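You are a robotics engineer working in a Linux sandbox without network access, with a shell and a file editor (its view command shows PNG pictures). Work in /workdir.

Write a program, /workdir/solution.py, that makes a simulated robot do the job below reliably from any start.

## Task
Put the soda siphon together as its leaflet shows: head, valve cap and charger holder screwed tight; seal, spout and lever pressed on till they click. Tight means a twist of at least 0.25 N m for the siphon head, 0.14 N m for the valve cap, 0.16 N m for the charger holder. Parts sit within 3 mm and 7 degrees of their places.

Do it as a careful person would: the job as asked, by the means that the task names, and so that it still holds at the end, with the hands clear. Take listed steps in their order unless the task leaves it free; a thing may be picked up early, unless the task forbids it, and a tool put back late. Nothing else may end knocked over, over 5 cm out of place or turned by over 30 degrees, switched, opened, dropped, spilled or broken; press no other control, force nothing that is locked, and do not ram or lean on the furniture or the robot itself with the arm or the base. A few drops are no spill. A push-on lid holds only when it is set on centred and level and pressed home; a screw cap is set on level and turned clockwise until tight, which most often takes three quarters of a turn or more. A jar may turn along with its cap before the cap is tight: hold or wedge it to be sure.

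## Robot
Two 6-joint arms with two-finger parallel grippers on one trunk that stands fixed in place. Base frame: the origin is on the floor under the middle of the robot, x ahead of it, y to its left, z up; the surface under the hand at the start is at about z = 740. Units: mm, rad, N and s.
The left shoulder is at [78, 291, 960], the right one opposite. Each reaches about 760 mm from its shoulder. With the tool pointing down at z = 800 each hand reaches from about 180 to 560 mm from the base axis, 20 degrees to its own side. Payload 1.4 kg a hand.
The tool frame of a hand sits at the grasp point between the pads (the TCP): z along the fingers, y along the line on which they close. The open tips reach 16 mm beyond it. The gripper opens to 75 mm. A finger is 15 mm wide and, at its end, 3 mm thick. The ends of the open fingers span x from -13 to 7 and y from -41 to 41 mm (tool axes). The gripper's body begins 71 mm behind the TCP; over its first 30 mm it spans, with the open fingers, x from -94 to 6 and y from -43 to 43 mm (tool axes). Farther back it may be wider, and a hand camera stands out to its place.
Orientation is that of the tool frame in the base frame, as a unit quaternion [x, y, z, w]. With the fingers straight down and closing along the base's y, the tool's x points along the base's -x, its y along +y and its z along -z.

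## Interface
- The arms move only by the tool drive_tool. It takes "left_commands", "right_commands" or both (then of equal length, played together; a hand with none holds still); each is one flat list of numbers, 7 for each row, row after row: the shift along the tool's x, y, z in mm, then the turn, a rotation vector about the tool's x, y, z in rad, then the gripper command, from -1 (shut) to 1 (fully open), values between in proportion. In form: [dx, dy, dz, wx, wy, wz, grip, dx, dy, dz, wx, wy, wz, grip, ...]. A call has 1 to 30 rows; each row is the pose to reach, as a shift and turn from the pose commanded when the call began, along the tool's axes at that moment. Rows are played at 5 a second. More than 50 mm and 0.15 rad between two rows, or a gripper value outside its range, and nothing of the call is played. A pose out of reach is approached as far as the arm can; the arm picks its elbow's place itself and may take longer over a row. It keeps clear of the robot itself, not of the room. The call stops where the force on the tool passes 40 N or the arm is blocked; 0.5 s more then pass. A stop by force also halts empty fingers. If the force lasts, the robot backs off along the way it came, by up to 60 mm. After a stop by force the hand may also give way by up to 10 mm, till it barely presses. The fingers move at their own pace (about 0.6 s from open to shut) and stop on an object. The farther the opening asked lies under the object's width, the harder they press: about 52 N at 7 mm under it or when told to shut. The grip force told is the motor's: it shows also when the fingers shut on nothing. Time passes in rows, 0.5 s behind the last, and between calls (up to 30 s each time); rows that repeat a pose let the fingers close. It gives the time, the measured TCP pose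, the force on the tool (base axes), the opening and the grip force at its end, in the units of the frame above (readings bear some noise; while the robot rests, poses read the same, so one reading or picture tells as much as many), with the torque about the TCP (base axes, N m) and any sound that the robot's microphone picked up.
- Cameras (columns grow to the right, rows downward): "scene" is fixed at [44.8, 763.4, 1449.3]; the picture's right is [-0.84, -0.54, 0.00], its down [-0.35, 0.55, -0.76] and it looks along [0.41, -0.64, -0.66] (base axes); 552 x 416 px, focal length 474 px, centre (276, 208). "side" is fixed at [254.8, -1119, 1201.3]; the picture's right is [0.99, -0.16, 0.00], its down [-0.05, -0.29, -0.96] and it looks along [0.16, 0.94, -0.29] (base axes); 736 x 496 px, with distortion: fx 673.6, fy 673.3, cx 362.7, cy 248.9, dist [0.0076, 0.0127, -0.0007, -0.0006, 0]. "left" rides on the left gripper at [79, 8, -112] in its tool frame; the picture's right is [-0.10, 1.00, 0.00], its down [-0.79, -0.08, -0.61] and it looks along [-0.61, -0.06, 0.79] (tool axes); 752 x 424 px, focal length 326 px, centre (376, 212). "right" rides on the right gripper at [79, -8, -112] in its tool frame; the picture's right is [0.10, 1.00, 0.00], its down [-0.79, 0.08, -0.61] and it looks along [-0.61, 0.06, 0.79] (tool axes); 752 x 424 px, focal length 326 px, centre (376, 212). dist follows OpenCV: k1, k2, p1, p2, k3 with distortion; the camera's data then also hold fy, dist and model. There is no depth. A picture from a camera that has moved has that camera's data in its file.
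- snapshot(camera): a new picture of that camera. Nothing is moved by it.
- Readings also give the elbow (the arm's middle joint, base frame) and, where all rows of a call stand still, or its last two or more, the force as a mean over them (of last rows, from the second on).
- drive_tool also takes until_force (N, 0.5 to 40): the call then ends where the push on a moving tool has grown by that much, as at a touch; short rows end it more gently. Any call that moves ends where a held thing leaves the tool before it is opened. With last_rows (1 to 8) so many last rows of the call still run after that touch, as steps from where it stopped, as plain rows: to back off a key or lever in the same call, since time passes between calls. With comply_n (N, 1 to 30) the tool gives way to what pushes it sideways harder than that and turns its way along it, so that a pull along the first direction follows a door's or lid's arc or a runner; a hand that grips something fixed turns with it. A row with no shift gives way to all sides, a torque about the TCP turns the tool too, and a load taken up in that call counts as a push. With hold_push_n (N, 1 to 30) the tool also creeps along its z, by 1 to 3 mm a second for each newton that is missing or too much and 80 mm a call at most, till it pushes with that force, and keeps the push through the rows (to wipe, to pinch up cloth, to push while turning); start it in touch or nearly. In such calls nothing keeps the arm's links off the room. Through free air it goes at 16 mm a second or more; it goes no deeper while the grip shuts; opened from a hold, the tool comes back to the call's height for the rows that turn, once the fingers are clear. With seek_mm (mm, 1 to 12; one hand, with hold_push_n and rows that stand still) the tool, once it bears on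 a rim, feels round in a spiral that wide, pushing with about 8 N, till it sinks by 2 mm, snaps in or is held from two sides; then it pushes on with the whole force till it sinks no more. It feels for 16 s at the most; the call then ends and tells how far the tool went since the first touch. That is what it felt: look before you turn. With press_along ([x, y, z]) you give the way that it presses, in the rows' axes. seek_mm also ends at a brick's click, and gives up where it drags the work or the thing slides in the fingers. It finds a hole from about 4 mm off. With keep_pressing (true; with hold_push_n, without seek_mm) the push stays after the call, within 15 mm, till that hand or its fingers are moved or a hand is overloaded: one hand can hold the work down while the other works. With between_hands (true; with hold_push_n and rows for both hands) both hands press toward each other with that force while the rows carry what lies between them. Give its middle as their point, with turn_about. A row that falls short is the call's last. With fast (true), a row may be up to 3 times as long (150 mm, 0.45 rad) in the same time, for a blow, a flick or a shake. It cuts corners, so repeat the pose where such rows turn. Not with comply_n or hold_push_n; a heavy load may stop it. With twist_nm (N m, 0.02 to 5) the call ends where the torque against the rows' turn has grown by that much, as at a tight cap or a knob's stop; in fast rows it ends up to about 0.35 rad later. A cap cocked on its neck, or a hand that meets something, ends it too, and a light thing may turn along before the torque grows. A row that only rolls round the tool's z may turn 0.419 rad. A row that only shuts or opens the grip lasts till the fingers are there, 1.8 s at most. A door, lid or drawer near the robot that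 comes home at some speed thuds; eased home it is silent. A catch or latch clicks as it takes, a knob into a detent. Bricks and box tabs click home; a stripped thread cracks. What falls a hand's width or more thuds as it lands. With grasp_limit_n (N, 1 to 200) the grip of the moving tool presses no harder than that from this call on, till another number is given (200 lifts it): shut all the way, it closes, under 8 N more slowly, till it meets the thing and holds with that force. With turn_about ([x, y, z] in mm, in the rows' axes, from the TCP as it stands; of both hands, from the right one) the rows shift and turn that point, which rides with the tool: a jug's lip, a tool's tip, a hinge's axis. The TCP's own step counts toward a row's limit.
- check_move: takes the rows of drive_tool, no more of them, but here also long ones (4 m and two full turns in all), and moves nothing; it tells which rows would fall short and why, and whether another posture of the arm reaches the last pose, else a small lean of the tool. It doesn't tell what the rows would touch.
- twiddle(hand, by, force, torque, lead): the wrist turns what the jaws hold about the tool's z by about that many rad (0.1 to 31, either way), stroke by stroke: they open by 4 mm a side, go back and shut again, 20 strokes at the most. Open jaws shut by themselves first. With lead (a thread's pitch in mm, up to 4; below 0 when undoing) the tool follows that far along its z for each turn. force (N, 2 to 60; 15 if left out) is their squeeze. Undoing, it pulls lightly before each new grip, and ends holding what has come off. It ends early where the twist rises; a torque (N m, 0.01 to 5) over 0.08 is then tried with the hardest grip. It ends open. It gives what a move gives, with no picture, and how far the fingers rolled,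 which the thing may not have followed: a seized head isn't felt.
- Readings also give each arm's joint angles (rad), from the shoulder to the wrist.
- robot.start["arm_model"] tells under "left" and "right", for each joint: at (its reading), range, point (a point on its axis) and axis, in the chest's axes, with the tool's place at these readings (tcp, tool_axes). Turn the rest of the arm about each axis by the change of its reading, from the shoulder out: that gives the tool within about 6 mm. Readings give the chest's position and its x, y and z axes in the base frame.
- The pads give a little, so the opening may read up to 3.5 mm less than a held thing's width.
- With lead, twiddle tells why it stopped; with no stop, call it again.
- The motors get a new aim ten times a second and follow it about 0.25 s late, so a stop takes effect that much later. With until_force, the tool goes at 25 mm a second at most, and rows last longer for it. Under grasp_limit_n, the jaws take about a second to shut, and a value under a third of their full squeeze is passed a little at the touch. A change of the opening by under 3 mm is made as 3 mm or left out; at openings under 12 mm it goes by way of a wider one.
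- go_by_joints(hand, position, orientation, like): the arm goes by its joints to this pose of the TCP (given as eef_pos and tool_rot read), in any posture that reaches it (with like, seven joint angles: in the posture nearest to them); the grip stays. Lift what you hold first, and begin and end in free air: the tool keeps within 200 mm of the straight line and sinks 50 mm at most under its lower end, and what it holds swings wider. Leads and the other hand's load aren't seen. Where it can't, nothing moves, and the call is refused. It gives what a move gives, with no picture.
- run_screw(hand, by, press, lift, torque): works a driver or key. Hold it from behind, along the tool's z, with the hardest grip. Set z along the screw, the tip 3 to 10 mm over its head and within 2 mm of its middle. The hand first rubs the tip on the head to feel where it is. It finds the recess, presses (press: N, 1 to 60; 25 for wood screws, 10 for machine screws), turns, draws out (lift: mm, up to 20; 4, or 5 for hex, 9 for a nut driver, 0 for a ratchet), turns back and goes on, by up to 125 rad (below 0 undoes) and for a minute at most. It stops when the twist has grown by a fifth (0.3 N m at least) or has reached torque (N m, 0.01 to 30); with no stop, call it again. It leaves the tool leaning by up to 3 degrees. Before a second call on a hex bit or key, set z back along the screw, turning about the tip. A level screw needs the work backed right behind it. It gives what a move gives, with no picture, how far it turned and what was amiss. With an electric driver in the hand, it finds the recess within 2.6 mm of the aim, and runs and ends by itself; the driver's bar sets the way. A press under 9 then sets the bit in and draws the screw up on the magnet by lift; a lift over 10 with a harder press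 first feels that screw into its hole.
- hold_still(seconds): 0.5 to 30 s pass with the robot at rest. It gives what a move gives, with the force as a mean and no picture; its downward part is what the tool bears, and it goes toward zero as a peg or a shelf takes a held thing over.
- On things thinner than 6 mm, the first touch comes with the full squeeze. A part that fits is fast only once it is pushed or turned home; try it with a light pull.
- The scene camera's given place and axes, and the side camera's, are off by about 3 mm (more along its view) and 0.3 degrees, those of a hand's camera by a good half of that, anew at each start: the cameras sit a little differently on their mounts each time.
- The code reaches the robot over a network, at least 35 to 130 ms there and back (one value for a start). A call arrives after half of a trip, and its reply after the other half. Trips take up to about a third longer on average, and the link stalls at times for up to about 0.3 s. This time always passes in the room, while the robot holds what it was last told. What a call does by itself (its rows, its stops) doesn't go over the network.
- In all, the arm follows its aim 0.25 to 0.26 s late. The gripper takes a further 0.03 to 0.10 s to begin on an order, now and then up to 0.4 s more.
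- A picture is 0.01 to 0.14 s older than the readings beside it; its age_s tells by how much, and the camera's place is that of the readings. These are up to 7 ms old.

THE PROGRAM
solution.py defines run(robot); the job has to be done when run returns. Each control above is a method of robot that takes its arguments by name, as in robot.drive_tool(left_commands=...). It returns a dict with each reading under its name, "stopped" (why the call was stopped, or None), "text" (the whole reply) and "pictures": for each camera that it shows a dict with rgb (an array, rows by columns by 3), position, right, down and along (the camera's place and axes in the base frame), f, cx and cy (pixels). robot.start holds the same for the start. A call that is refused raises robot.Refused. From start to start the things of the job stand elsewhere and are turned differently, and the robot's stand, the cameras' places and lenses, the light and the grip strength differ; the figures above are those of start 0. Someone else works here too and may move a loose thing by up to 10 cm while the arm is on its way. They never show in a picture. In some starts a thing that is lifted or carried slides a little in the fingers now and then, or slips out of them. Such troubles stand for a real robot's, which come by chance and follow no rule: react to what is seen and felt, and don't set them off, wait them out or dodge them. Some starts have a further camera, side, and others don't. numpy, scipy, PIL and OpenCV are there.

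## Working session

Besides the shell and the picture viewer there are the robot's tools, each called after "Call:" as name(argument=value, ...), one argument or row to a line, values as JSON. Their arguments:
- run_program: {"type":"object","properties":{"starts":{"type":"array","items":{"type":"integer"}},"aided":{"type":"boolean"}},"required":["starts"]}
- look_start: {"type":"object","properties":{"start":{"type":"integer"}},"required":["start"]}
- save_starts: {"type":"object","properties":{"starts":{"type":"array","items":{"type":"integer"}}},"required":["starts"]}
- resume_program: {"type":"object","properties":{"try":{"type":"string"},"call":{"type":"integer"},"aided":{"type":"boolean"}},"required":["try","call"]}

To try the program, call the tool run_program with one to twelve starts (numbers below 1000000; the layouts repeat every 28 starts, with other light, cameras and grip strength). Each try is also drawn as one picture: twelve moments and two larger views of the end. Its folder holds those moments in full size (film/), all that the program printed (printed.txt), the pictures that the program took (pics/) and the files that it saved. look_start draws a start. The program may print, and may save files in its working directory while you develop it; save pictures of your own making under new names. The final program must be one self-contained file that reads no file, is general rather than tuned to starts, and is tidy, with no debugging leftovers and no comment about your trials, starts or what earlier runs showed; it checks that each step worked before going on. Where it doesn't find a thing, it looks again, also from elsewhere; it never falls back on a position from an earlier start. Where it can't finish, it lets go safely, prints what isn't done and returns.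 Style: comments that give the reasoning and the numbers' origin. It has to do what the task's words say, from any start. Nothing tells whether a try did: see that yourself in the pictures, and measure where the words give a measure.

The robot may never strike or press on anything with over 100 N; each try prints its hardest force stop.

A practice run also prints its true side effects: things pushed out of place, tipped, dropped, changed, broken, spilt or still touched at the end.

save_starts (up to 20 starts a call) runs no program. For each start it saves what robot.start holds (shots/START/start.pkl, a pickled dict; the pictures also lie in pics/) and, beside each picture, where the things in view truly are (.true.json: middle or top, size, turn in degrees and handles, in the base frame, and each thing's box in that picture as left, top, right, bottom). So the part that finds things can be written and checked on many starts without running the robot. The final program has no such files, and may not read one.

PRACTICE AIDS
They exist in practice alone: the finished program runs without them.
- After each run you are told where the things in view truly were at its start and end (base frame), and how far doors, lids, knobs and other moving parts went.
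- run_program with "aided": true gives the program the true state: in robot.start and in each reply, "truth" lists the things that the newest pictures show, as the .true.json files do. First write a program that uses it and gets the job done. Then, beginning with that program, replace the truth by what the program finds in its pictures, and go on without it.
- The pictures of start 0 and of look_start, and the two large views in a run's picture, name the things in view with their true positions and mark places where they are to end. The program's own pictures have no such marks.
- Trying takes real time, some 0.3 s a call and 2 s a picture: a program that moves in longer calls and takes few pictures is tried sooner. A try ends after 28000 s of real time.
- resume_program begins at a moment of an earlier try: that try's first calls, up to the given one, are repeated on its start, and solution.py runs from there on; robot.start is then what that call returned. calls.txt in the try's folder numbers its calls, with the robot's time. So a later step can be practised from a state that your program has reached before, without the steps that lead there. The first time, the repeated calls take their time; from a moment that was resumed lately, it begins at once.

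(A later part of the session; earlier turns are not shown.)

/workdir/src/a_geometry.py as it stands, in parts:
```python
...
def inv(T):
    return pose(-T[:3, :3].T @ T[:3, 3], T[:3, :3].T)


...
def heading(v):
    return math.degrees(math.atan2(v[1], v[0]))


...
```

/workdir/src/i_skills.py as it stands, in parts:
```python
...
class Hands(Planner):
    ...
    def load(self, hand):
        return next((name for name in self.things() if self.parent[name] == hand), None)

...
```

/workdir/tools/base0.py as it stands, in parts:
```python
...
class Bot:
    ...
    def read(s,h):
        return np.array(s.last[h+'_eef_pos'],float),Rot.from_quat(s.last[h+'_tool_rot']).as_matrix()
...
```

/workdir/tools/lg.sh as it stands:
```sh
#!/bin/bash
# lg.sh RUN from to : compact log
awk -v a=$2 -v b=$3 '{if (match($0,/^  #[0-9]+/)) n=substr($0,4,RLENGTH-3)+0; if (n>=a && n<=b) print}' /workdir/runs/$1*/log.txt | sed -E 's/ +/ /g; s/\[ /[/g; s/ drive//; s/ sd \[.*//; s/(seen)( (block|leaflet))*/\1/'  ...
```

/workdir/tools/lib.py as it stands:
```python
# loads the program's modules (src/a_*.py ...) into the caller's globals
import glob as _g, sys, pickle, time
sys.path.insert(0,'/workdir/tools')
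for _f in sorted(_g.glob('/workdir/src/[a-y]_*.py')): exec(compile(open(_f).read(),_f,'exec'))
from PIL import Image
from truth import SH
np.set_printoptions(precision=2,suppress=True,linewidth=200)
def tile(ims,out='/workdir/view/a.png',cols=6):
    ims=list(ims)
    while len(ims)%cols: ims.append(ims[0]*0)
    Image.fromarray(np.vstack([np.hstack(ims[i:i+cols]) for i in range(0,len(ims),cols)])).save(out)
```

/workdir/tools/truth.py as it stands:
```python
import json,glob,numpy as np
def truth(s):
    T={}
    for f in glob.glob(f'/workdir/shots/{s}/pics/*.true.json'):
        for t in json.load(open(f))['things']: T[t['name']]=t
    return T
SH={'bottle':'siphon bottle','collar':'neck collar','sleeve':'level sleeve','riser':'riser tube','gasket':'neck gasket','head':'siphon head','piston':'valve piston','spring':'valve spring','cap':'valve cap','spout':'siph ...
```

```bash
cd /workdir; cat src/j_fasten.py
```

```text
# ---------------------------------------------------------------------------
# Screwing and pressing
# ---------------------------------------------------------------------------

# Where each screwed part is gripped, and the twist (N m) that the task asks for.
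THREADS = {"head": (Hold(shift(z=53), 22.4), 0.25), "cap": (Hold(shift(z=11), 32), 0.14),
           "holder": (Hold(shift(z=62), 29.6), 0.16)}
FREE = 1040  # degrees for which each thread runs freely; it then gets stiff, and stops after three turns
# Where each part that clicks is pressed. Spout and lever are gripped, since they lock at whatever bearing they have
# when they click. The seal ends flush with its ring, so the fingertips, 10 mm apart, just bear on it.
CLICKS = {"spout": Hold(shift(z=13), 15.4, False), "seal": Hold(shift(z=9.7), 10), "lever": Hold(shift(z=39), 15.8, False)}


def from_above(middle, degrees, lean, depth):
    """Tool poses that lean about the pads' line, with the fingertips so deep beyond a point."""
    return pose(middle) @ np.array([turn("z", a) for a in degrees]) @ turn("y", -lean) @ DOWN @ shift(-1, 0, depth - 16)


class Fastener(Fitter):
    def downward(self, hand, force, share=0.7):
        """A push from the fingertips that ends so near the middle of the bottle's foot that it can't tip it."""
        way = self.pose("bottle")[:3, 3] - apply(self.pose(hand), (0, 0, 12))
        return force * unit(way * (share, share, 1))

    def stroke(self, name, degrees=None):
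        """The cost, hand, first tool pose on the seat, and sweep of the best stroke that turns a screwed part.

        With degrees, it is the whole siphon that is to turn so far, with this part for a handle.
        """
        hold, options = THREADS[name][0], []
        middle = apply(self.seat(name) @ shift(z=self.height(name) if name in self.seated else 0), hold.frame[:3, 3])
        axis = self.pose("bottle")[:3, 3] if degrees else middle
        sweeps = np.arange(0, min(degrees or 150, 150) + 10, 10)
        turns = pose(axis) @ np.array([turn("z", -a) for a in sweeps]) @ pose(-axis)
        for hand, room in self.rooms(name).items():
            for lean in (10, 15, 20, 25, 35):
                firsts = from_above(middle, range(0, 360, 10), lean, 8)
                poses = turns[:, None] @ firsts
                postures = self.posture(hand, np.array([poses, shift(z=-10) @ poses, poses @ shift(z=-20)]))
                free = leeway(postures).min(axis=0) > 0.08
                clear = [within and room.clearance(T, q, hold.width + 2 * PLAY) > 3
                         for T, q, within in zip(firsts, postures[0, 0], free[0])]
                free &= [np.roll(clear, 0 if degrees else k) for k in range(len(sweeps))]
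                sweep = 10 * free.cumprod(axis=0).sum(axis=0) - 10
                if sweep.max() >= min(40, sweeps[-1]):
                    first = np.flatnonzero(sweep == sweep.max())
                    options.append(((sweeps[-1] - sweep.max()) / 30 + lean / 15, hand,
                                    inv(self.seat(name)) @ firsts[first[len(first) // 2]], sweep.max()))
        return min(options, key=lambda option: option[0], default=(np.inf, None, None, 0))

    def reach(self, name, hand, T, opening):
        """Takes a hand to 20 mm short of a pose on the siphon."""
        if hand is None:
            raise Trouble(f"no hand can get at the {name}")
        self.park(OTHER[hand])
        self.travel(hand, (self.seat if name in SPINS else self.pose)(name) @ T @ shift(z=-20), opening)

    def turn_siphon(self, degrees):
        """Turns the siphon clockwise on the table by its topmost screwed part, which can't come loose that way."""
        name = [name for name in THREADS if name in self.done][-1]
        width = THREADS[name][0].width
        while degrees > 7:
            _, hand, T, sweep = self.stroke(name, degrees)
            self.reach(name, hand, T, width + 2 * PLAY)
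            self.close_in(name, hand, inv(self.pose(name)) @ self.seat(name) @ T, width + 2 * PLAY, (20,))
            self.squeeze(name, hand, width, 200)
            before = self.pose("head")
            turned = self.spin(hand, self.pose("bottle")[:3, 3], min(sweep, degrees))
            self.local["bottle"] = self.local["bottle"] @ turn("z", -turned)
            self.fingers(hand, width + 2 * PLAY)
            self.withdraw(hand, 25)
            self.loosen("bottle", sigmas((3, 3, 0), (0, 0, 5)))
            seen = self.look([hand], name, "head")
            if not (seen.get(name) or seen.get("head")):
                raise self.miss("bottle")
            degrees -= max((-heading((inv(before) @ self.pose("head"))[:3, 0]) + 20) % 360 - 20, 5)

    def screw(self, name):
        """Screws a part down: in long strokes while it runs freely, then in small steps up to its stop.

        A long stroke against the stop could turn the siphon along unfelt, and drag it over. The joints' friction
        mostly puts 0.1 N m into the reading, at times 0.25. So the part is tight at 0.33 N m over its due, or,
        if the pads slip or the siphon turns along, once three grips have come to 0.15 N m over it.
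        """
        (hold, torque), seat = THREADS[name], SEATS[name]
        _, hand, T, sweep = self.stroke(name)
        self.reach(name, hand, T, hold.width + 2 * PLAY)
        first = (self.seat(name) @ T)[:3, :3]
        for grips in range(FREE // sweep + 12):
            middle = apply(self.pose(name), hold.frame[:3, 3])
            grasp = inv(self.pose(name)) @ pose(middle, first) @ shift(-1, 0, 8 - 16)
            self.close_in(name, hand, grasp, hold.width + 2 * PLAY, (0,) if grips else (20, 0))
            self.squeeze(name, hand, hold.width, 200)
            middle, free, turned, most = apply(self.pose(name), hold.frame[:3, 3]), FREE - self.wound, 0, 0
            if free > 10:
                self.bear(hand, self.downward(hand, 12))
                turned = self.spin(hand, middle, min(sweep, free), twist_nm=0.15)
            if free <= 10 or self.last["stopped"]:
                more, most = self.tighten(hand, middle, torque + 0.33, min(sweep + 15 - turned, 46))
                self.loosen("bottle", sigmas((1, 1, 0), (0, 0, more / 6)), pose(middle))
                turned += more
            self.bear(hand, np.zeros(3))
            self.fingers(hand, hold.width + 2 * PLAY)
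            self.wound += turned
            sunk = min(seat.loose * turned / 1080, self.height(name))
            self.local[name] = self.local[name] @ shift(z=-sunk) @ turn("z", -turned)
            self.loosen(name, sigmas((0, 0, 0.3), (0, 0, 5)))
            self.unsettle(name, 2)
            self.firm += most > torque + 0.15
            if tight := most > torque + 0.33 or self.firm >= 3:
                self.withdraw(hand, 25)
            if most and name == "head":  # the pads may slip round its tower by 25 degrees before they bite
                self.find_swing(name, [self.snap(hand)])
            self.look([hand], name, "head")
            if tight and self.height(name) < seat.loose / 2:
                return
            if tight:
                raise Trouble(f"the {name} jams before it is home")
            self.spin(hand, middle, -turned)
        if self.height(name) > seat.loose / 2:
            self.seated.discard(name)
        raise Trouble(f"the {name} doesn't get tight")

    def tighten(self, hand, middle, torque, degrees):
        """Twists in small steps up to a torque, unless the siphon drags the hand aside. Tells the turn and the torque.

        Pressed flat on the table, the bottle stands 0.025 N m for each newton, and gives way before a thread would.
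        """
        self.bear(hand, self.downward(hand, 22, 1))
        held, turned, most = apply(inv(self.pose(hand)), middle), 0, 0
        for _ in range(int(degrees / 2)):
            turned += self.spin(hand, middle, 2)
            most = max(most, self.last[hand + "_ft_torque"][2])
            if most > torque or self.last["stopped"] or math.dist(apply(self.pose(hand), held)[:2], middle[:2]) > 4:
                break
        return turned + self.spin(hand, middle, -2), most

    def pressing(self, name):
        """The cost, hand and tool pose on the seat that suit pressing a part home."""
        hold, options = CLICKS[name], []
        middle = apply(self.seat(name), hold.frame[:3, 3])
        degrees = np.arange(0, 360, 15 if hold.round else 180) + heading(self.seat(name)[:3, 0])
        poses = np.concatenate([from_above(middle, degrees, lean, 0) for lean in range(-15, 36, 5)])
        poses = poses @ (shift(x=-0.3) if hold.round else shift(z=7))
        line = unit((self.pose("bottle")[:3, 3] - middle) * (0.7, 0.7, 1))
        # A part that has swung on its pin is gripped as it stands, and turned back.
        swung = self.pose(name) @ inv(self.seat(name)) if name in self.seated and not hold.round else pose()
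        above, met = shift(z=4) @ poses, shift(z=4) @ swung @ poses
        ways = np.array([above, met, met @ shift(z=-20), above @ shift(z=-20), shift(z=-15) @ poses])
        for hand, room in self.rooms(name).items():
            postures = self.posture(hand, ways)
            # The wrist is soft, so it had best lie on the line of the push.
            wrists = poses[:, :3] @ np.r_[-WRIST_TO_TCP, 1] - middle
            costs = strain(postures, 0.1).max(axis=0) + np.linalg.norm(np.cross(wrists, line), axis=1) / 25
            opening = hold.width + (0 if hold.round else 2 * PLAY)
            cost, index = cheapest(costs + self.whim(len(costs)), lambda k: crowding(min(
                room.clearance(T, q, opening) for T, q in zip(ways[:3, k], postures[:3, k]))), 20)
            if index is not None:
                options.append((cost, hand, inv(self.seat(name)) @ poses[index]))
        return min(options, key=lambda option: option[0], default=(np.inf, None, None))

    def press(self, name):
        hold, (_, hand, T) = CLICKS[name], self.pressing(name)
        opening = hold.width + (0 if hold.round else 2 * PLAY)
        self.reach(name, hand, T, opening)
        self.watch(hand, apply(self.pose(name), hold.frame[:3, 3]), 25)
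        self.unsettle(name, 2)
        self.look([hand, OTHER[hand]], name, "head")
        if hold.round:
            above = shift(z=self.height(name) + 3)
            self.close_in(name, hand, inv(self.pose(name)) @ self.seat(name) @ above @ T, opening, (4,))
            self.step(hand, -3 * UP, 1)
        else:
            self.close_in(name, hand, T, opening, (8,))
            self.squeeze(name, hand, hold.width, 200)
            self.straighten(name, hand)
        self.push(hand)
        self.fingers(hand, opening)
        self.withdraw(hand, 25)
        if self.clicked:
            self.local[name] = self.local[name] @ shift(z=-self.height(name))
        self.loosen(name, sigmas((0.2, 0.2, 1.5), 2))
        self.unsettle(name, 2)
        if self.clicked:
            self.look([hand, OTHER[hand]], name, "head")
            return
        self.check(name, [hand, OTHER[hand]])
        self.firm += 1
        if self.firm < 3 or self.height(name) > SEATS[name].loose / 2:
            raise Trouble(f"the {name} doesn't click")
        print(f"Not done: the {name} is pressed home, but it didn't click.")

    def straighten(self, name, hand):
        """Sets a gripped part upright on its pin and turns it to its bearing."""
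        for turns in range(5):
            self.loosen(name, sigmas(0.2, (2, 2, 1)))
            self.unsettle(name, 0.5)
            seen = self.look([hand, OTHER[hand]], name, "head").get(name)
            off = gap(self.pose(name), self.seat(name)) * (0, 0, 0, 1, 1, 1)
            if seen and np.abs(off / sigmas(1, (3, 3, 1.5))).max() < 1 + turns / 4:
                return
            straight = nudge(self.pose(name), off)
            self.slide(hand, straight @ inv(self.pose(name)) @ self.pose(hand), 4)
            self.local[name] = inv(self.pose("head")) @ straight
        raise Trouble(f"the {name} doesn't come to point the right way")

    def push(self, hand):
        """Pushes ever harder till something clicks, staying under the robot's force stop at 40 N."""
        start, way = apply(self.pose(hand), (0, 0, 16)), self.downward(hand, 1)
        for force in range(6, 60, 3):
            reply = self.bear(hand, force * way)
            slid = np.linalg.norm((apply(self.pose(hand), (0, 0, 16)) - start)[:2]) > 12
            if self.clicked or slid or reply["stopped"] or np.linalg.norm(reply[hand + "_ft_force"]) > 37:
                break
        self.bear(hand, np.zeros(3))
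```

```bash
cd /workdir; tools/lg.sh 053_start3023 925 955 260; cat tools/zm.py | head -60; grep -h "<< press spout\|<< press lever\|<< straighten" runs/05[123]_*/log.txt | cut -c1-120
```

```text
 #925 1592.7 r n16 [-23.91 119.53 42.3 -0.2 -0.18 -0.82 1. ] -> [374.3, -343.5, 989.2] F [0.3, -1.2, 1.9] M [-0.03, 0.05, 0.0] w 74.5 0.0 
 #926 1596.5 r n16 [-93.68 267.6 72.38 -0.29 -0.57 -1.55 1. ] -> [399.3, -57.4, 940.3] F [-0.7, -1.0, 2.0] M [-0.03, 0.03, -0.01] w 74.5 0.1 
 #927 1600.1 r n15 [-125.75 31.02 56.23 -0. -0.29 -0.61 1. ] -> [331.6, 65.2, 936.4] F [-1.4, -1.6, 0.3] M [0.0, 0.04, -0.03] w 74.5 0.0 
 #928 look l seen HEAD col sea cap lev SPOUT 
 #929 look r seen HEAD col cap SPOUT 
 #930 1605.5 l n2 [1.11 -3.68 10.61 0. 0.01 0.01 -0.22] -> [336.5, 143.7, 984.9] F [0.5, 1.0, 1.9] M [0.02, 0.02, 0.01] w 29.8 0.0 
 #931 look l seen HEAD col sea cap lev SPOUT 
 #932 1609.9 l n3 [1.26 -1.29 8.66 -0.01 0.01 -0.01 -0.22] -> [337.7, 141.2, 976.3] F [-1.0, 1.1, 0.8] M [0.01, 0.03, -0.01] w 29.8 0.0 
 #933 1611.5 l n5 [-0.83 1.06 0.24 0. 0. 0. -0.22] -> [338.7, 141.9, 976.6] F [0.2, -0.3, 0.8] M [0.03, 0.05, 0.02] w 29.8 0.1 
 #934 1612.9 l n3 [0. 0. 0. 0. 0. 0. -1.] {'grasp_limit_n': 200} -> [339.2, 142.3, 976.9] F [0.8, 0.0, 2.0] M [0.04, 0.07, -0.01] w 14.8 53.2 
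>> straighten spout left
 #935 look l seen HEAD col sea cap lev SPOUT 
 #936 look r seen HEAD col cap SPOUT 
 #937 1619.8 l n20 [-0.85 -0.07 0.42 -0.04 0.03 -0.1 -1. ] -> [340.6, 142.1, 976.3] F [-3.1, 3.6, 0.1] M [-0.06, -0.01, -0.04] w 14.8 53.3 
 #938 1624.3 l n19 [-1.33 -0.57 0.02 -0.07 0.06 -0.19 -1. ] -> [342.0, 141.5, 977.9] F [-1.2, 1.3, -1.2] M [-0.02, -0.03, -0.03] w 14.8 53.1 
 #939 1628.7 l n19 [0.07 -0.7 1.24 -0.03 0.03 -0.08 -1. ] -> [342.4, 141.3, 976.9] F [-0.8, 0.2, 0.6] M [0.01, -0.06, -0.04] w 14.8 53.4 
 #940 look l seen HEAD col sea lev SPOUT 
 #941 look r seen HEAD col cap SPOUT 
>> push left
 #942 1632.5 l n3 [4.13 0.74 3.1 -0.01 0.02 0. -1. ] -> [342.1, 140.9, 974.2] F [-2.7, 2.3, 4.0] M [-0.04, -0.05, 0.0] w 14.8 53.2 
 #943 1633.6 l n2 [1.94 0.3 1.57 -0. 0.01 0. -1. ] -> [342.0, 140.3, 973.8] F [-3.1, 2.3, 8.1] M [-0.03, -0.02, -0.01] w 14.8 53.4 
 #944 1634.6 l n2 [1.94 0.3 1.56 -0. 0.01 0. -1. ] -> [342.1, 140.5, 973.3] F [0.3, -1.1, 14.6] M [0.02, 0.06, 0.01] w 14.8 52.9 
 #945 1635.8 l n3 [1.92 0.29 1.56 -0. 0.01 0. -1. ] -> [341.9, 139.8, 972.5] F [0.6, -0.1, 14.9] M [-0.38, -0.02, -0.01] w 15.0 53.4 ['heard: snap']
 #946 1637.8 l n7 [-9.2 -1.59 -8.15 0.01 -0.04 -0.01 -1. ] -> [342.8, 140.2, 974.2] F [0.9, -0.3, 0.3] M [-0.15, 0.01, 0.04] w 15.0 52.8 
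<< push None True
 #947 1639.0 l n3 [0. 0. 0. 0. 0. 0. -0.22] -> [342.4, 140.1, 974.6] F [1.3, -1.8, -0.3] M [0.0, -0.05, 0.0] w 28.9 0.2 
 #948 1640.2 l n3 [-0.55 0.04 -25. 0. -0. -0. -0.22] -> [335.1, 137.8, 996.3] F [0.5, 0.7, -1.4] M [0.01, 0.02, -0.04] w 28.9 0.0 
 #949 look l seen HEAD col cap lev SPOUT 
 #950 look r seen HEAD col cap SPOUT 
<< press spout [-0.6 -0.1 -0. 1.2 1.5] yaw 8.8 {}
CHECKPOINT 950_mount_seal 950
>> mount seal
>> orient seal
>> pick seal
 #951 1655.0 l n4 [-0.81 0.14 -35. 0. -0. -0. -0.22] -> [322.7, 134.8, 1030.4] F [-0.1, 0.9, -1.5] M [-0.03, -0.02, -0.05] w 28.9 0.1 
 #952 1658.5 l n14 [10.76 293.16 10.06 -0.12 0.13 -0.49 -0.22] -> [292.6, 426.6, 1031.5] F [-0.2, 0.7, -0.6] M [0.0, -0.01, -0.03] w 28.9 0.0 
 #953 1663.2 r n17 [125.27 50.94 -32.08 0.08 0.43 0.79 1. ] -> [424.8, -24.5, 889.6] F [-2.8, -1.8, -0.2] M [0.04, 0.0, 0.08] w 74.5 0.0 
 #954 1667.2 r n17 [222.19 -43.18 -13.18 0.76 0.53 1.47 1. ] -> [518.5, -218.3, 822.0] F [-6.2, -2.7, 1.1] M [0.03, 0.03, 0.05] w 74.5 0.0 
 #955 1671.2 r n17 [-7.71 -85.08 59.43 0.38 -0.07 0.66 1. ] -> [547.5, -316.6, 802.4] F [-3.3, -1.0, 0.4] M [0.01, 0.07, 0.04] w 74.5 0.1 
# zm.py part mm RUN:n .. : raw zoomed crops round a part (believed outline dotted), 5 a row
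exec(open('/workdir/tools/lib.py').read())
import glob
part,size=sys.argv[1],float(sys.argv[2]); ims=[]; K=300; dots='-d' in sys.argv
for a in [a for a in sys.argv[3:] if ':' in a]:
  r,ns=a.split(':'); d=glob.glob(f'/workdir/runs/*{r}*')[-1] if '_' not in r else glob.glob(f'/workdir/runs/{r}*')[0]
  for n in map(int,ns.split(',')):
    hand,T,P,G,seen=pickle.load(open(f'{d}/o{n:04d}.pkl','rb'))[:5]
    pic=Picture(dict(rgb=np.array(Image.open(f'{d}/r{n:04d}.png').convert('RGB')),f=326.2,cx=376,cy=212),T)
    m,_,z=part.partition('@'); W=apply(P[m],(0,0,float(z)) if z else SHAPES[m].middle); c=pic.project(W); k=K/size*apply(inv(T),W)[2]/326
    up=pic.project(W+UP)-c; ang=math.atan2(up[0],-up[1]); R=k*np.array([[math.cos(ang),math.sin(ang)],[-math.sin(ang),math.cos(ang)]]); M=np.c_[R,K/2-R@c]
    im=cv2.warpAffine(pic.rgb,M,(K,K),flags=cv2.INTER_CUBIC); im=(255*(im/255.)**.75).astype(np.uint8)
    if dots:
        others=[(SHAPES[o],P[o]) for o in P if o!=m]+[b for h in G for b in gripper(h,*G[h])]
        for q in Outline(pic,SHAPES[m],P[m],others).uv@R.T+M[:,2]: cv2.circle(im,(int(q[0]*16),int(q[1]*16)),14,(255,0,255),-1,cv2.LINE_AA,4)
    cv2.putText(im,f'{d[-4:]}:{n}{hand[0]} {seen.get(m)}',(3,14),0,.5,(255,255,0),1); ims.append(im)
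ims+=[np.zeros_like(ims[0])]*(-len(ims)%5 if len(ims)>5 else 0)
Image.fromarray(np.vstack([np.hstack(ims[i:i+5]) for i in range(0,len(ims),5)])).save('/workdir/view/a.png')
<< press spout [-0.   0.3 -0.2 -2.2 -0.5] yaw 1.4 {}
<< press lever [-0.5  0.2  0.6  0.8 -0.2] yaw -0.4 {}
<< press spout [ 0.4 -0.3  0.4  0.  -1.7] yaw -2.0 {}
<< press spout [ 0.2  0.5 -0.1  1.6  1.2] yaw -1.6 {}
<< press lever [ 0.1  0.6 -0.  -0.2 -0.3] yaw -0.2 {}
<< press spout [-0.  -0.5  0.   1.1 -0.6] yaw -2.5 {}
<< press spout [-0.2  0.1 -0.1  0.6 -0.5] yaw -0.1 {}
<< press spout [-0.4 -0.3  0.3 -0.1  0.9] yaw -1.3 {}
<< press lever [-0.3 -0.1  0.1 -0.2  0.1] yaw -0.3 {}
<< press spout [ 0.6  0.2  0.3  0.  -0.6] yaw 0.4 {}
<< press lever [-0.3 -0.2  0.3  0.4  0.7] yaw -0.2 {}
<< press spout [ 0.4 -0.6 -0.  -0.6 -0.9] yaw -1.0 {}
<< press lever [ 0.1  0.7  0.3  0.1 -0.1] yaw -0.1 {}
<< press spout [ 0.3 -0.1  0.8 -2.1 -0.8] yaw -1.9 {}
<< press lever [-0.  -0.7  0.1 -0.8  0.1] yaw -0.0 {}
<< press spout [ 0.  -0.3  0.1  0.3  0.2] yaw -0.3 {'spout': ([389.0, 93.0, 969.0], [951.0, 988.0], 0, 89.0), 'head': ([
<< press lever [ 0.1  0.4  0.3  0.5 -0.6] yaw 0.4 {'lever': ([392.0, 153.0, 973.0], [951.0, 995.0], 0, 88.0), 'head': ([
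<< press spout [-0.2 -1.  -0.2  0.7  1.2] yaw 0.7 {'spout': ([312.0, -97.0, 970.0], [951.0, 988.0], 0, 67.0), 'head': ([
<< press lever [ 0.1 -0.1  0.5  0.8 -0. ] yaw -1.5 {'lever': ([337.0, -42.0, 973.0], [951.0, 995.0], 0, 60.0), 'head': (
<< press spout [ 0.7  0.1 -0.2  1.  -0. ] yaw -1.2 {'spout': ([364.0, -126.0, 970.0], [951.0, 988.0], 0, 58.0), 'head': 
<< press lever [ 0.1 -0.1 -0.  -0.5 -0.3] yaw 0.3 {'lever': ([394.0, -73.0, 973.0], [951.0, 995.0], 0, 53.0), 'head': ([
<< press spout [-0.2 -0.3  0.1  1.4 -0.7] yaw -5.4 {'spout': ([373.0, -259.0, 970.0], [951.0, 988.0], 0, 70.0), 'head': 
<< press lever [-0.2  0.2  0.3 -0.2 -0.5] yaw 0.5 {'lever': ([388.0, -201.0, 973.0], [951.0, 995.0], 0, -77.0), 'head': 
<< press spout [-1.2 -1.2  1.5 -0.9  0.6] yaw 1.9 {'spout': ([282.0, 41.0, 970.0], [951.0, 988.0], 0, -25.0), 'head': ([
<< press lever [-0.2 -0.2  0.1  0.5 -0.1] yaw 0.1 {'lever': ([300.0, 17.0, 973.0], [951.0, 995.0], 0, 54.0), 'head': ([2
<< press spout [ 0.5  0.3 -0.1 -0.2 -1.6] yaw -0.4 {'spout': ([226.0, 62.0, 747.0], [736.0, 757.0], 92, -106.0), 'head':
<< press spout [ 0.1 -0.5 -0.1 -0.7  1.1] yaw -0.3 {'spout': ([239.0, -25.0, 970.0], [951.0, 988.0], 0, -33.0), 'head': 
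<< press lever [ 0.4  0.4 -0.3 -0.4  0.1] yaw 0.2 {'lever': ([287.0, -56.0, 973.0], [951.0, 995.0], 0, -70.0), 'head': (
<< press spout [ 0.1 -0.1 -0.1 -0.4 -0.1] yaw -0.8 {'spout': ([289.0, 248.0, 969.0], [951.0, 988.0], 0, 24.0), 'head': (
<< press lever [ 0.1 -0.2  0.  -0.3  0.4] yaw -0.8 {'lever': ([346.0, 264.0, 973.0], [951.0, 995.0], 0, 76.0), 'head': (
<< press spout [-0.   0.4 -0.   0.1 -1.2] yaw 2.0 {'spout': ([348.0, 98.0, 970.0], [951.0, 988.0], 0, 108.0), 'head': ([
<< press lever [-0.3 -0.3  0.2  0.5  0.4] yaw -0.8 {'lever': ([314.0, 138.0, 973.0], [951.0, 995.0], 0, 69.0), 'head': (
<< press spout [ 0.1 -0.1  0.3  0.8 -1. ] yaw -0.2 {}
<< press lever [-0.1 -0.5  1.   0.9  0.2] yaw 0.1 {}
<< press spout [-0.1  0.5  0.5  0.9 -0.7] yaw -1.6 {}
<< press lever [-0.2  0.   0.8  0.4 -0.9] yaw 2.4 {}
<< press spout [ 0.2  0.  -0.1 -0.3 -1. ] yaw -1.5 {}
<< press lever [ 0.   0.1 -0.3 -0.4 -0.3] yaw 0.1 {}
<< press spout [-0.2 -0.5  1.   1.6 -1.6] yaw -2.9 {}
<< press lever [-0.1  0.2  1.   0.9 -1.6] yaw -0.3 {}
<< press spout [-0.   0.4 -0.8  0.7  0.3] yaw 0.4 {}
<< press lever [ 0.4 -0.2  0.1  0.2 -0.9] yaw 0.2 {}
<< press spout [-0.  -0.8 -0.4  0.6  2.2] yaw -3.6 {}
<< press lever [-0.5  0.9  0.1  0.5 -0.5] yaw 0.4 {}
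<< press spout [ 0.6  1.1 -0.1  0.3 -0.8] yaw -1.8 {}
<< press lever [ 0.2 -0.3 -0.  -0.3 -0. ] yaw 0.5 {}
<< press spout [ 0.6 -0.5  0.7  0.7 -0.7] yaw -2.8 {}
<< press lever [ 0.4 -0.4 -0.4 -0.8  0.7] yaw -0.3 {}
<< press spout [-0.1 -0.1  0.1  2.2  0.6] yaw -0.8 {}
<< press lever [-0.3  0.   0.3  0.5  0.5] yaw -0.7 {}
<< press spout [-0.6 -0.1 -0.   1.2  1.5] yaw 8.8 {}
<< press lever [-0.9 -0.2  0.5  1.1 -0.1] yaw -0.4 {}
```

```bash
cd /workdir; cat src/d_belief.py; cat src/z_debug.py
```

```text
# ---------------------------------------------------------------------------
# What is known: one Kalman filter over the errors of both arms and the poses of all things
# ---------------------------------------------------------------------------

def sigmas(mm, degrees):
    """Six standard deviations of a twist, from one or three each for shift and turn."""
    return np.r_[np.broadcast_to(mm, 3), np.radians(np.broadcast_to(degrees, 3))]


# What error_terms leaves unexplained: about a millimetre, alike in postures within half a radian.
DRIFT, DRIFT_SPAN = sigmas(0.9, 0.2), 0.8


class Belief:
    """A tree of frames. Each hangs on a parent (None is the table) and has six error states, a twist in itself.

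    Every picture ties a camera to the things it shows, so the arms' errors are learnt as the job goes
    on, and the pose of a held part against its seat ends up far better known than either alone.
    """

    def __init__(self):
        self.parent, self.local, self.index = {}, {}, {}
        self.read, self.q, self.terms, self.errors = {}, {}, {}, {}
        self.P = np.zeros((0, 0))
        for hand in SIDE:
            count = error_terms(hand, JOINT_LOW).shape[1]
            self.errors[hand] = np.zeros(count)
            self.errors[hand][SAG_TERMS] = 2
            self.reserve(hand + " arm", np.eye(count))
            self.add(hand, hand + " arm", pose(), np.diag(DRIFT ** 2))
            self.add(hand + " eye", hand, camera_mount(hand), np.diag(sigmas(1.7, 0.2) ** 2))

    def reserve(self, name, spread):
        if name not in self.index:
            self.index[name] = slice(len(self.P), len(self.P) + len(spread))
            self.P = np.pad(self.P, (0, len(spread)))
        own = self.index[name]
        self.P[own, :] = self.P[:, own] = 0
        self.P[own, own] = spread

    def add(self, name, parent, local, spread):
        self.parent[name], self.local[name] = parent, local
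        self.reserve(name, spread)

    @contextlib.contextmanager
    def supposing(self, name, T):
        """Has a thing stand at another pose for a while, to reckon with."""
        start, self.local[name] = self.local[name], inv(self.pose(self.parent[name])) @ T
        try:
            yield
        finally:
            self.local[name] = start

    def things(self):
        return [name for name in self.parent if name in SHAPES]

    def root(self, name):
        """The hand that carries a thing, or the lowest thing of its stack."""
        while name not in SIDE and self.parent[name]:
            name = self.parent[name]
        return name

    def note(self, hand, T, q):
        """Takes in a reading of an arm."""
        if hand in self.q:
            keep, own = math.exp(-np.linalg.norm(q - self.q[hand]) / DRIFT_SPAN), self.index[hand]
            self.local[hand] = blend(pose(), self.local[hand], keep)
            self.P[own, :] *= keep
            self.P[:, own] *= keep
            self.P[own, own] += np.diag(DRIFT ** 2) * (1 - keep ** 2)
        self.read[hand], self.q[hand], self.terms[hand] = T, q, error_terms(hand, q)

    def corrected(self, hand, T, terms):
        shift_, turn_ = np.split(terms @ self.errors[hand], 2)
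        return nudge(T, np.r_[shift_ + np.cross(turn_, T[:3, 3]), turn_])

    def reading_for(self, hand, goal):
        """What the arm will read when its tool truly is at the goal."""
        T = goal
        for _ in range(3):
            true = self.corrected(hand, T, error_terms(hand, joints(hand, T))) @ self.local[hand]
            T = nudge(T, gap(true, goal))
        return T

    def posture(self, hand, T):
        """Nearly the joint angles for one true pose or many: only the two largest kinds of error are allowed for."""
        errors = self.errors[hand]
        return joints(hand, pose(-errors[6:9] * SHOULDER_ERROR[:3]) @ T) - errors[:6] * OFFSETS

    def pose(self, name):
        if name is None:
            return pose()
        if name.endswith(" arm"):
            hand = name.split()[0]
            return self.corrected(hand, self.read[hand], self.terms[hand])
        return self.pose(self.parent[name]) @ self.local[name]

    def jacobian(self, name):
        """From the error states to the frame's twist about the base origin."""
        J = np.zeros((6, len(self.P)))
        while name and not name.endswith(" arm"):
            J[:, self.index[name]] = adjoint(self.pose(name))
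            name = self.parent[name]
        if name:
            J[:, self.index[name]] = self.terms[name.split()[0]]
        return J

    def relative(self, name, other, frame=None):
        """From the error states to a frame's twist against another, told in the given frame or its own."""
        return adjoint(inv(self.pose(name) if frame is None else frame)) @ (self.jacobian(name) - self.jacobian(other))

    def spread(self, name, other, frame=None):
        H = self.relative(name, other, frame)
        return H @ self.P @ H.T

    def learn(self, H, information, pull):
        """Takes in a measurement of H times the errors, given as its information matrix and vector."""
        PH = self.P @ H.T
        gain = PH @ np.linalg.inv(np.eye(len(H)) + information @ H @ PH)
        self.P -= gain @ information @ PH.T
        self.P = (self.P + self.P.T) / 2
        change = gain @ pull
        for name in self.parent:
            self.local[name] = moved(self.local[name], change[self.index[name]])
        for hand in SIDE:
            self.errors[hand] += change[self.index[hand + " arm"]]

    def loosen(self, name, noise, frame=None):
        """Admits that a frame may have moved, by six sigmas told in the given frame or its own."""
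        A = np.eye(6) if frame is None else adjoint(inv(self.pose(name)) @ frame)
        self.P[self.index[name], self.index[name]] += A @ np.diag(noise ** 2) @ A.T

    def repose(self, name, change):
        """Changes a frame's pose by a turn and shift told in itself. Its errors stay what they are in the room."""
        A, own = adjoint(inv(change)), self.index[name]
        self.P[own, :] = A @ self.P[own, :]
        self.P[:, own] = self.P[:, own] @ A.T
        self.local[name] = self.local[name] @ change

    def hang(self, name, parent, T, frame, kept, noise):
        """Hangs a thing on a new parent at pose T. Its errors along the kept axes of a frame stay, the others end."""
        rows = adjoint(inv(T) @ frame) @ np.diag(kept) @ self.relative(name, parent, frame)
        own, across = self.index[name], rows @ self.P
        itself = across @ rows.T
        self.P[own, :], self.P[:, own] = across, across.T
        self.P[own, own] = itself
        self.parent[name], self.local[name] = parent, inv(self.pose(parent)) @ T
        self.loosen(name, noise, frame)


# ======================= development harness (not part of the final program) =======================
import pickle, time, base64, zlib, traceback
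from PIL import Image
np.set_printoptions(precision=2, suppress=True, linewidth=220)
TRUE = {'bottle':'siphon bottle','collar':'neck collar','sleeve':'level sleeve','riser':'riser tube','gasket':'neck gasket','head':'siphon head','piston':'valve piston','spring':'valve spring','cap':'valve cap','spout':'siphon spout','seal':'inlet seal','charger':'gas charger','holder':'charger holder','lever':'siphon lever'}
LOG = open('log.txt', 'w', buffering=1) if 'OFFLINE' not in globals() else None
CALLS = LOG and open('calls.pkl', 'wb')
def log(*a):
    if LOG: print(*a, file=LOG)

class Spy:
    def __init__(s, robot, n=0): s.r, s.n, s.start, s.Refused, s.truth = robot, n, robot.start, robot.Refused, {}
    def __getattr__(s, k):
        f = getattr(s.r, k)
        def call(**kw):
            s.n += 1; r = f(**kw)
            if r.get('time_s', 0) > 4000: raise SystemError('time cap')
            for t in r.get('truth') or []: s.truth[t['name']] = t
            if k != 'snapshot' and 'time_s' in r:
                h = kw.get('hand') or ('left' if 'left_commands' in kw else 'right'); c = kw.get(h + '_commands', [])
                pickle.dump((s.n, k, kw, {a: b for a, b in r.items() if a not in ('pictures', 'truth')}), CALLS); CALLS.flush()
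                extra = [l for l in r['text'].split('\n') if l and not l.startswith(('left_', 'right_', 'time_s', 'chest', 'left joints allow', 'right joints allow'))]
                log(f"  #{s.n} {r['time_s']:.1f} {k[:5]} {h[0]} n{len(c)//7}", np.array(c[-7:]), {a: b for a, b in kw.items() if 'commands' not in a} or '', '->', r[h + '_eef_pos'], 'F', r[h + '_ft_force'], 'M', r[h + '_ft_torque'], 'w', r[h + '_gripper_width'], r[h + '_gripper_force'], extra or '')
            return r
        return call

_see = Sight.see
def see(self, picture, names, others=True):
    before = {n: (self.pose(n), self.spread(n, self.recall(picture))) for n in self.things()}; T0 = picture.T
    seen = _see(self, picture, names, others)
    if LOG and others:
        n = getattr(picture, 'n', self.robot.n); self.recall(picture); im = cv2.resize(picture.rgb, None, fx=2, fy=2, interpolation=cv2.INTER_CUBIC)
        for name in self.things():
            o = Outline(picture, SHAPES[name], self.pose(name), self.bodies(name))
            for u in o.uv * 2 + 0.5: cv2.circle(im, (int(u[0] * 16), int(u[1] * 16)), 8, {True: (0, 255, 0), False: (255, 0, 255), None: (0, 200, 255)}[seen.get(name)], -1, cv2.LINE_AA, 4)
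        Image.fromarray(picture.rgb).save(f'r{n:04d}.png'); Image.fromarray(im[::-1, ::-1]).save(f'o{n:04d}.jpg', quality=85)
        held = [m for m in self.things() if self.parent[m] in SIDE]
        log(f'  #{n} look {picture.hand[0]}', 'seen', ' '.join(m.upper() if m in names else m[:3] for m in seen if seen[m]), '| MISSED' * (not all(seen.values())), *[m.upper() if m in names else m[:3] for m in seen if not seen[m]],
            *[f'| {m} rel {offs(self, m)} sd {np.sqrt(np.diag(self.spread(m, SEATS[m].parent))) * (1, 1, 1, 57, 57, 57)}' for m in held if m in SEATS])
        pickle.dump((picture.hand, picture.T, {m: self.pose(m) for m in self.things()}, {h: (self.pose(h), self.opening[h]) for h in SIDE}, seen, T0, before, np.median(self.whites[picture.hand], axis=0)), open(f'o{n:04d}.pkl', 'wb'))
    return seen
Sight.see = see
_snap = Arms.snap
def snap(self, hand):
    p = _snap(self, hand); p.n = self.robot.n; return p
Arms.snap = snap

def offs(self, m):
    D = inv(pose(self.seat(m)[:3, 3])) @ self.pose(m)
    return np.r_[D[:3, 3], np.degrees(D[:2, 2])]

def tr(self, *names):
    return {n: (t['centre'], t['foot_top_z'], t['tilt'], t['yaw']) for n in names if (t := self.robot.truth.get(TRUE[n]))}

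def checkpoint(self, tag):
    d = {k: v for k, v in self.__dict__.items() if k not in ('robot', 'last', 'album', 'latest', 'chance')}
    d['held'] = {h: g and g.__dict__ for h, g in self.held.items()}
    pickle.dump((self.robot.n, d), open(f'cp_{tag}.pkl', 'wb')); log('CHECKPOINT', tag, self.robot.n)

def start(robot, cls):
    if 'RESUME' in globals():
        n, d = pickle.loads(zlib.decompress(base64.b64decode(RESUME[min(RESUME, key=lambda t: abs(t - robot.start['time_s']))]))); self = cls(Spy(robot, n)); self.__dict__.update(d); self.take(robot.start)
        self.held = {h: g and Hold(**g) for h, g in self.held.items()}
        return self
    return cls(Spy(robot))

def brief(f):
    def run(robot):
        try: f(robot)
        except Exception as e:
            log(traceback.format_exc()); print('EXC', repr(e), [f'{x.name}:{x.lineno}' for x in traceback.extract_tb(e.__traceback__)][-4:])
    return run

_lower = Fitter.lower
def lower(self, name, goal, aside):
    o = offs(self, name); ok = _lower(self, name, goal, aside); log('PECK', name, ok, 'aim', np.array(aside)[:2], 'from', o, 'to', offs(self, name)); return ok
Fitter.lower = lower

def traced(cls, name, tag=False):
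    f = getattr(cls, name)
    def g(self, *a, **k):
        if tag and LOG: checkpoint(self, f'{self.robot.n}_{name}_{a[0] if a else ""}')
        log('>>', name, *[x for x in a if isinstance(x, (str, int, float, np.integer))]); t = time.time()
        try: r = f(self, *a, **k)
        except Trouble as e: log('!!', name, e); raise
        if name in ('tighten', 'push', 'sits'): log('<<', name, r, self.clicked)
        if name in ('release', 'screw', 'press'): log('<<', name, a[0], offs(self, a[0]).round(1), 'yaw', round(heading((inv(self.seat(a[0])) @ self.pose(a[0]))[:3, 0]), 1), tr(self, a[0], 'head'))
        return r
    setattr(cls, name, g)
for _n in 'draw_in watch survey inspect seek pick set_down carry sits turn_siphon tighten straighten push orient back_off recover release'.split(): traced(Job, _n)
for _n in 'mount insert screw press move_bottle'.split(): traced(Job, _n, True)
```

```bash
cd /workdir; python tools/zm.py spout 80 -d 053_start3023:928,929,931,935,936,940,941,949,950; python - <<'E'
exec(open('/workdir/tools/lib.py').read())
import glob
for n in (928,929,931,935,936,940,941,949,950):
    hand,T,P,G,seen,T0,before=pickle.load(open(f'/workdir/runs/053_start3023/o{n:04d}.pkl','rb'))[:7]
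    D=inv(P['head'])@P['spout']; D0=inv(before['head'][0])@before['spout'][0]
    print(n,hand,'head',round(heading(P['head'][:3,0]),1),'spout',round(heading(P['spout'][:3,0]),1),'before',round(heading(before['spout'][0][:3,0]),1),'rel',round(heading(D[:3,0]),1), round(heading(D0[:3,0]),1),'sd',np.degrees(np.sqrt(np.diag(before['spout'][1]))[3:]).round(1),'hand y',round(heading(G['left'][0][:3,1]),1))
E
```

```text
928 left head 1.7 spout 158.9 before 158.8 rel 157.2 157.7 sd [1.6 1.5 3.6] hand y 69.5
929 right head 1.0 spout 158.2 before 158.9 rel 157.2 157.2 sd [0.3 0.4 0.3] hand y 69.5
931 left head 1.5 spout 159.2 before 158.2 rel 157.6 157.2 sd [1.5 1.5 3.5] hand y 69.2
935 left head 1.3 spout 158.7 before 159.2 rel 157.4 157.6 sd [2.  2.  1.1] hand y 69.4
936 right head 1.2 spout 158.7 before 158.7 rel 157.4 157.4 sd [0.4 0.4 0.7] hand y 69.4
940 left head 1.3 spout -178.7 before -178.8 rel 179.9 -180.0 sd [2.  2.  1.1] hand y 91.2
941 right head 1.4 spout -178.8 before -178.7 rel 179.9 179.9 sd [0.2 0.4 0.3] hand y 91.2
949 left head 1.7 spout -169.5 before -178.8 rel -171.2 179.9 sd [2.5 2.5 4.1] hand y 91.6
950 right head 1.7 spout -169.5 before -169.5 rel -171.2 -171.2 sd [0.3 0.5 0.3] hand y 91.6
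```

View /workdir/view/a.png

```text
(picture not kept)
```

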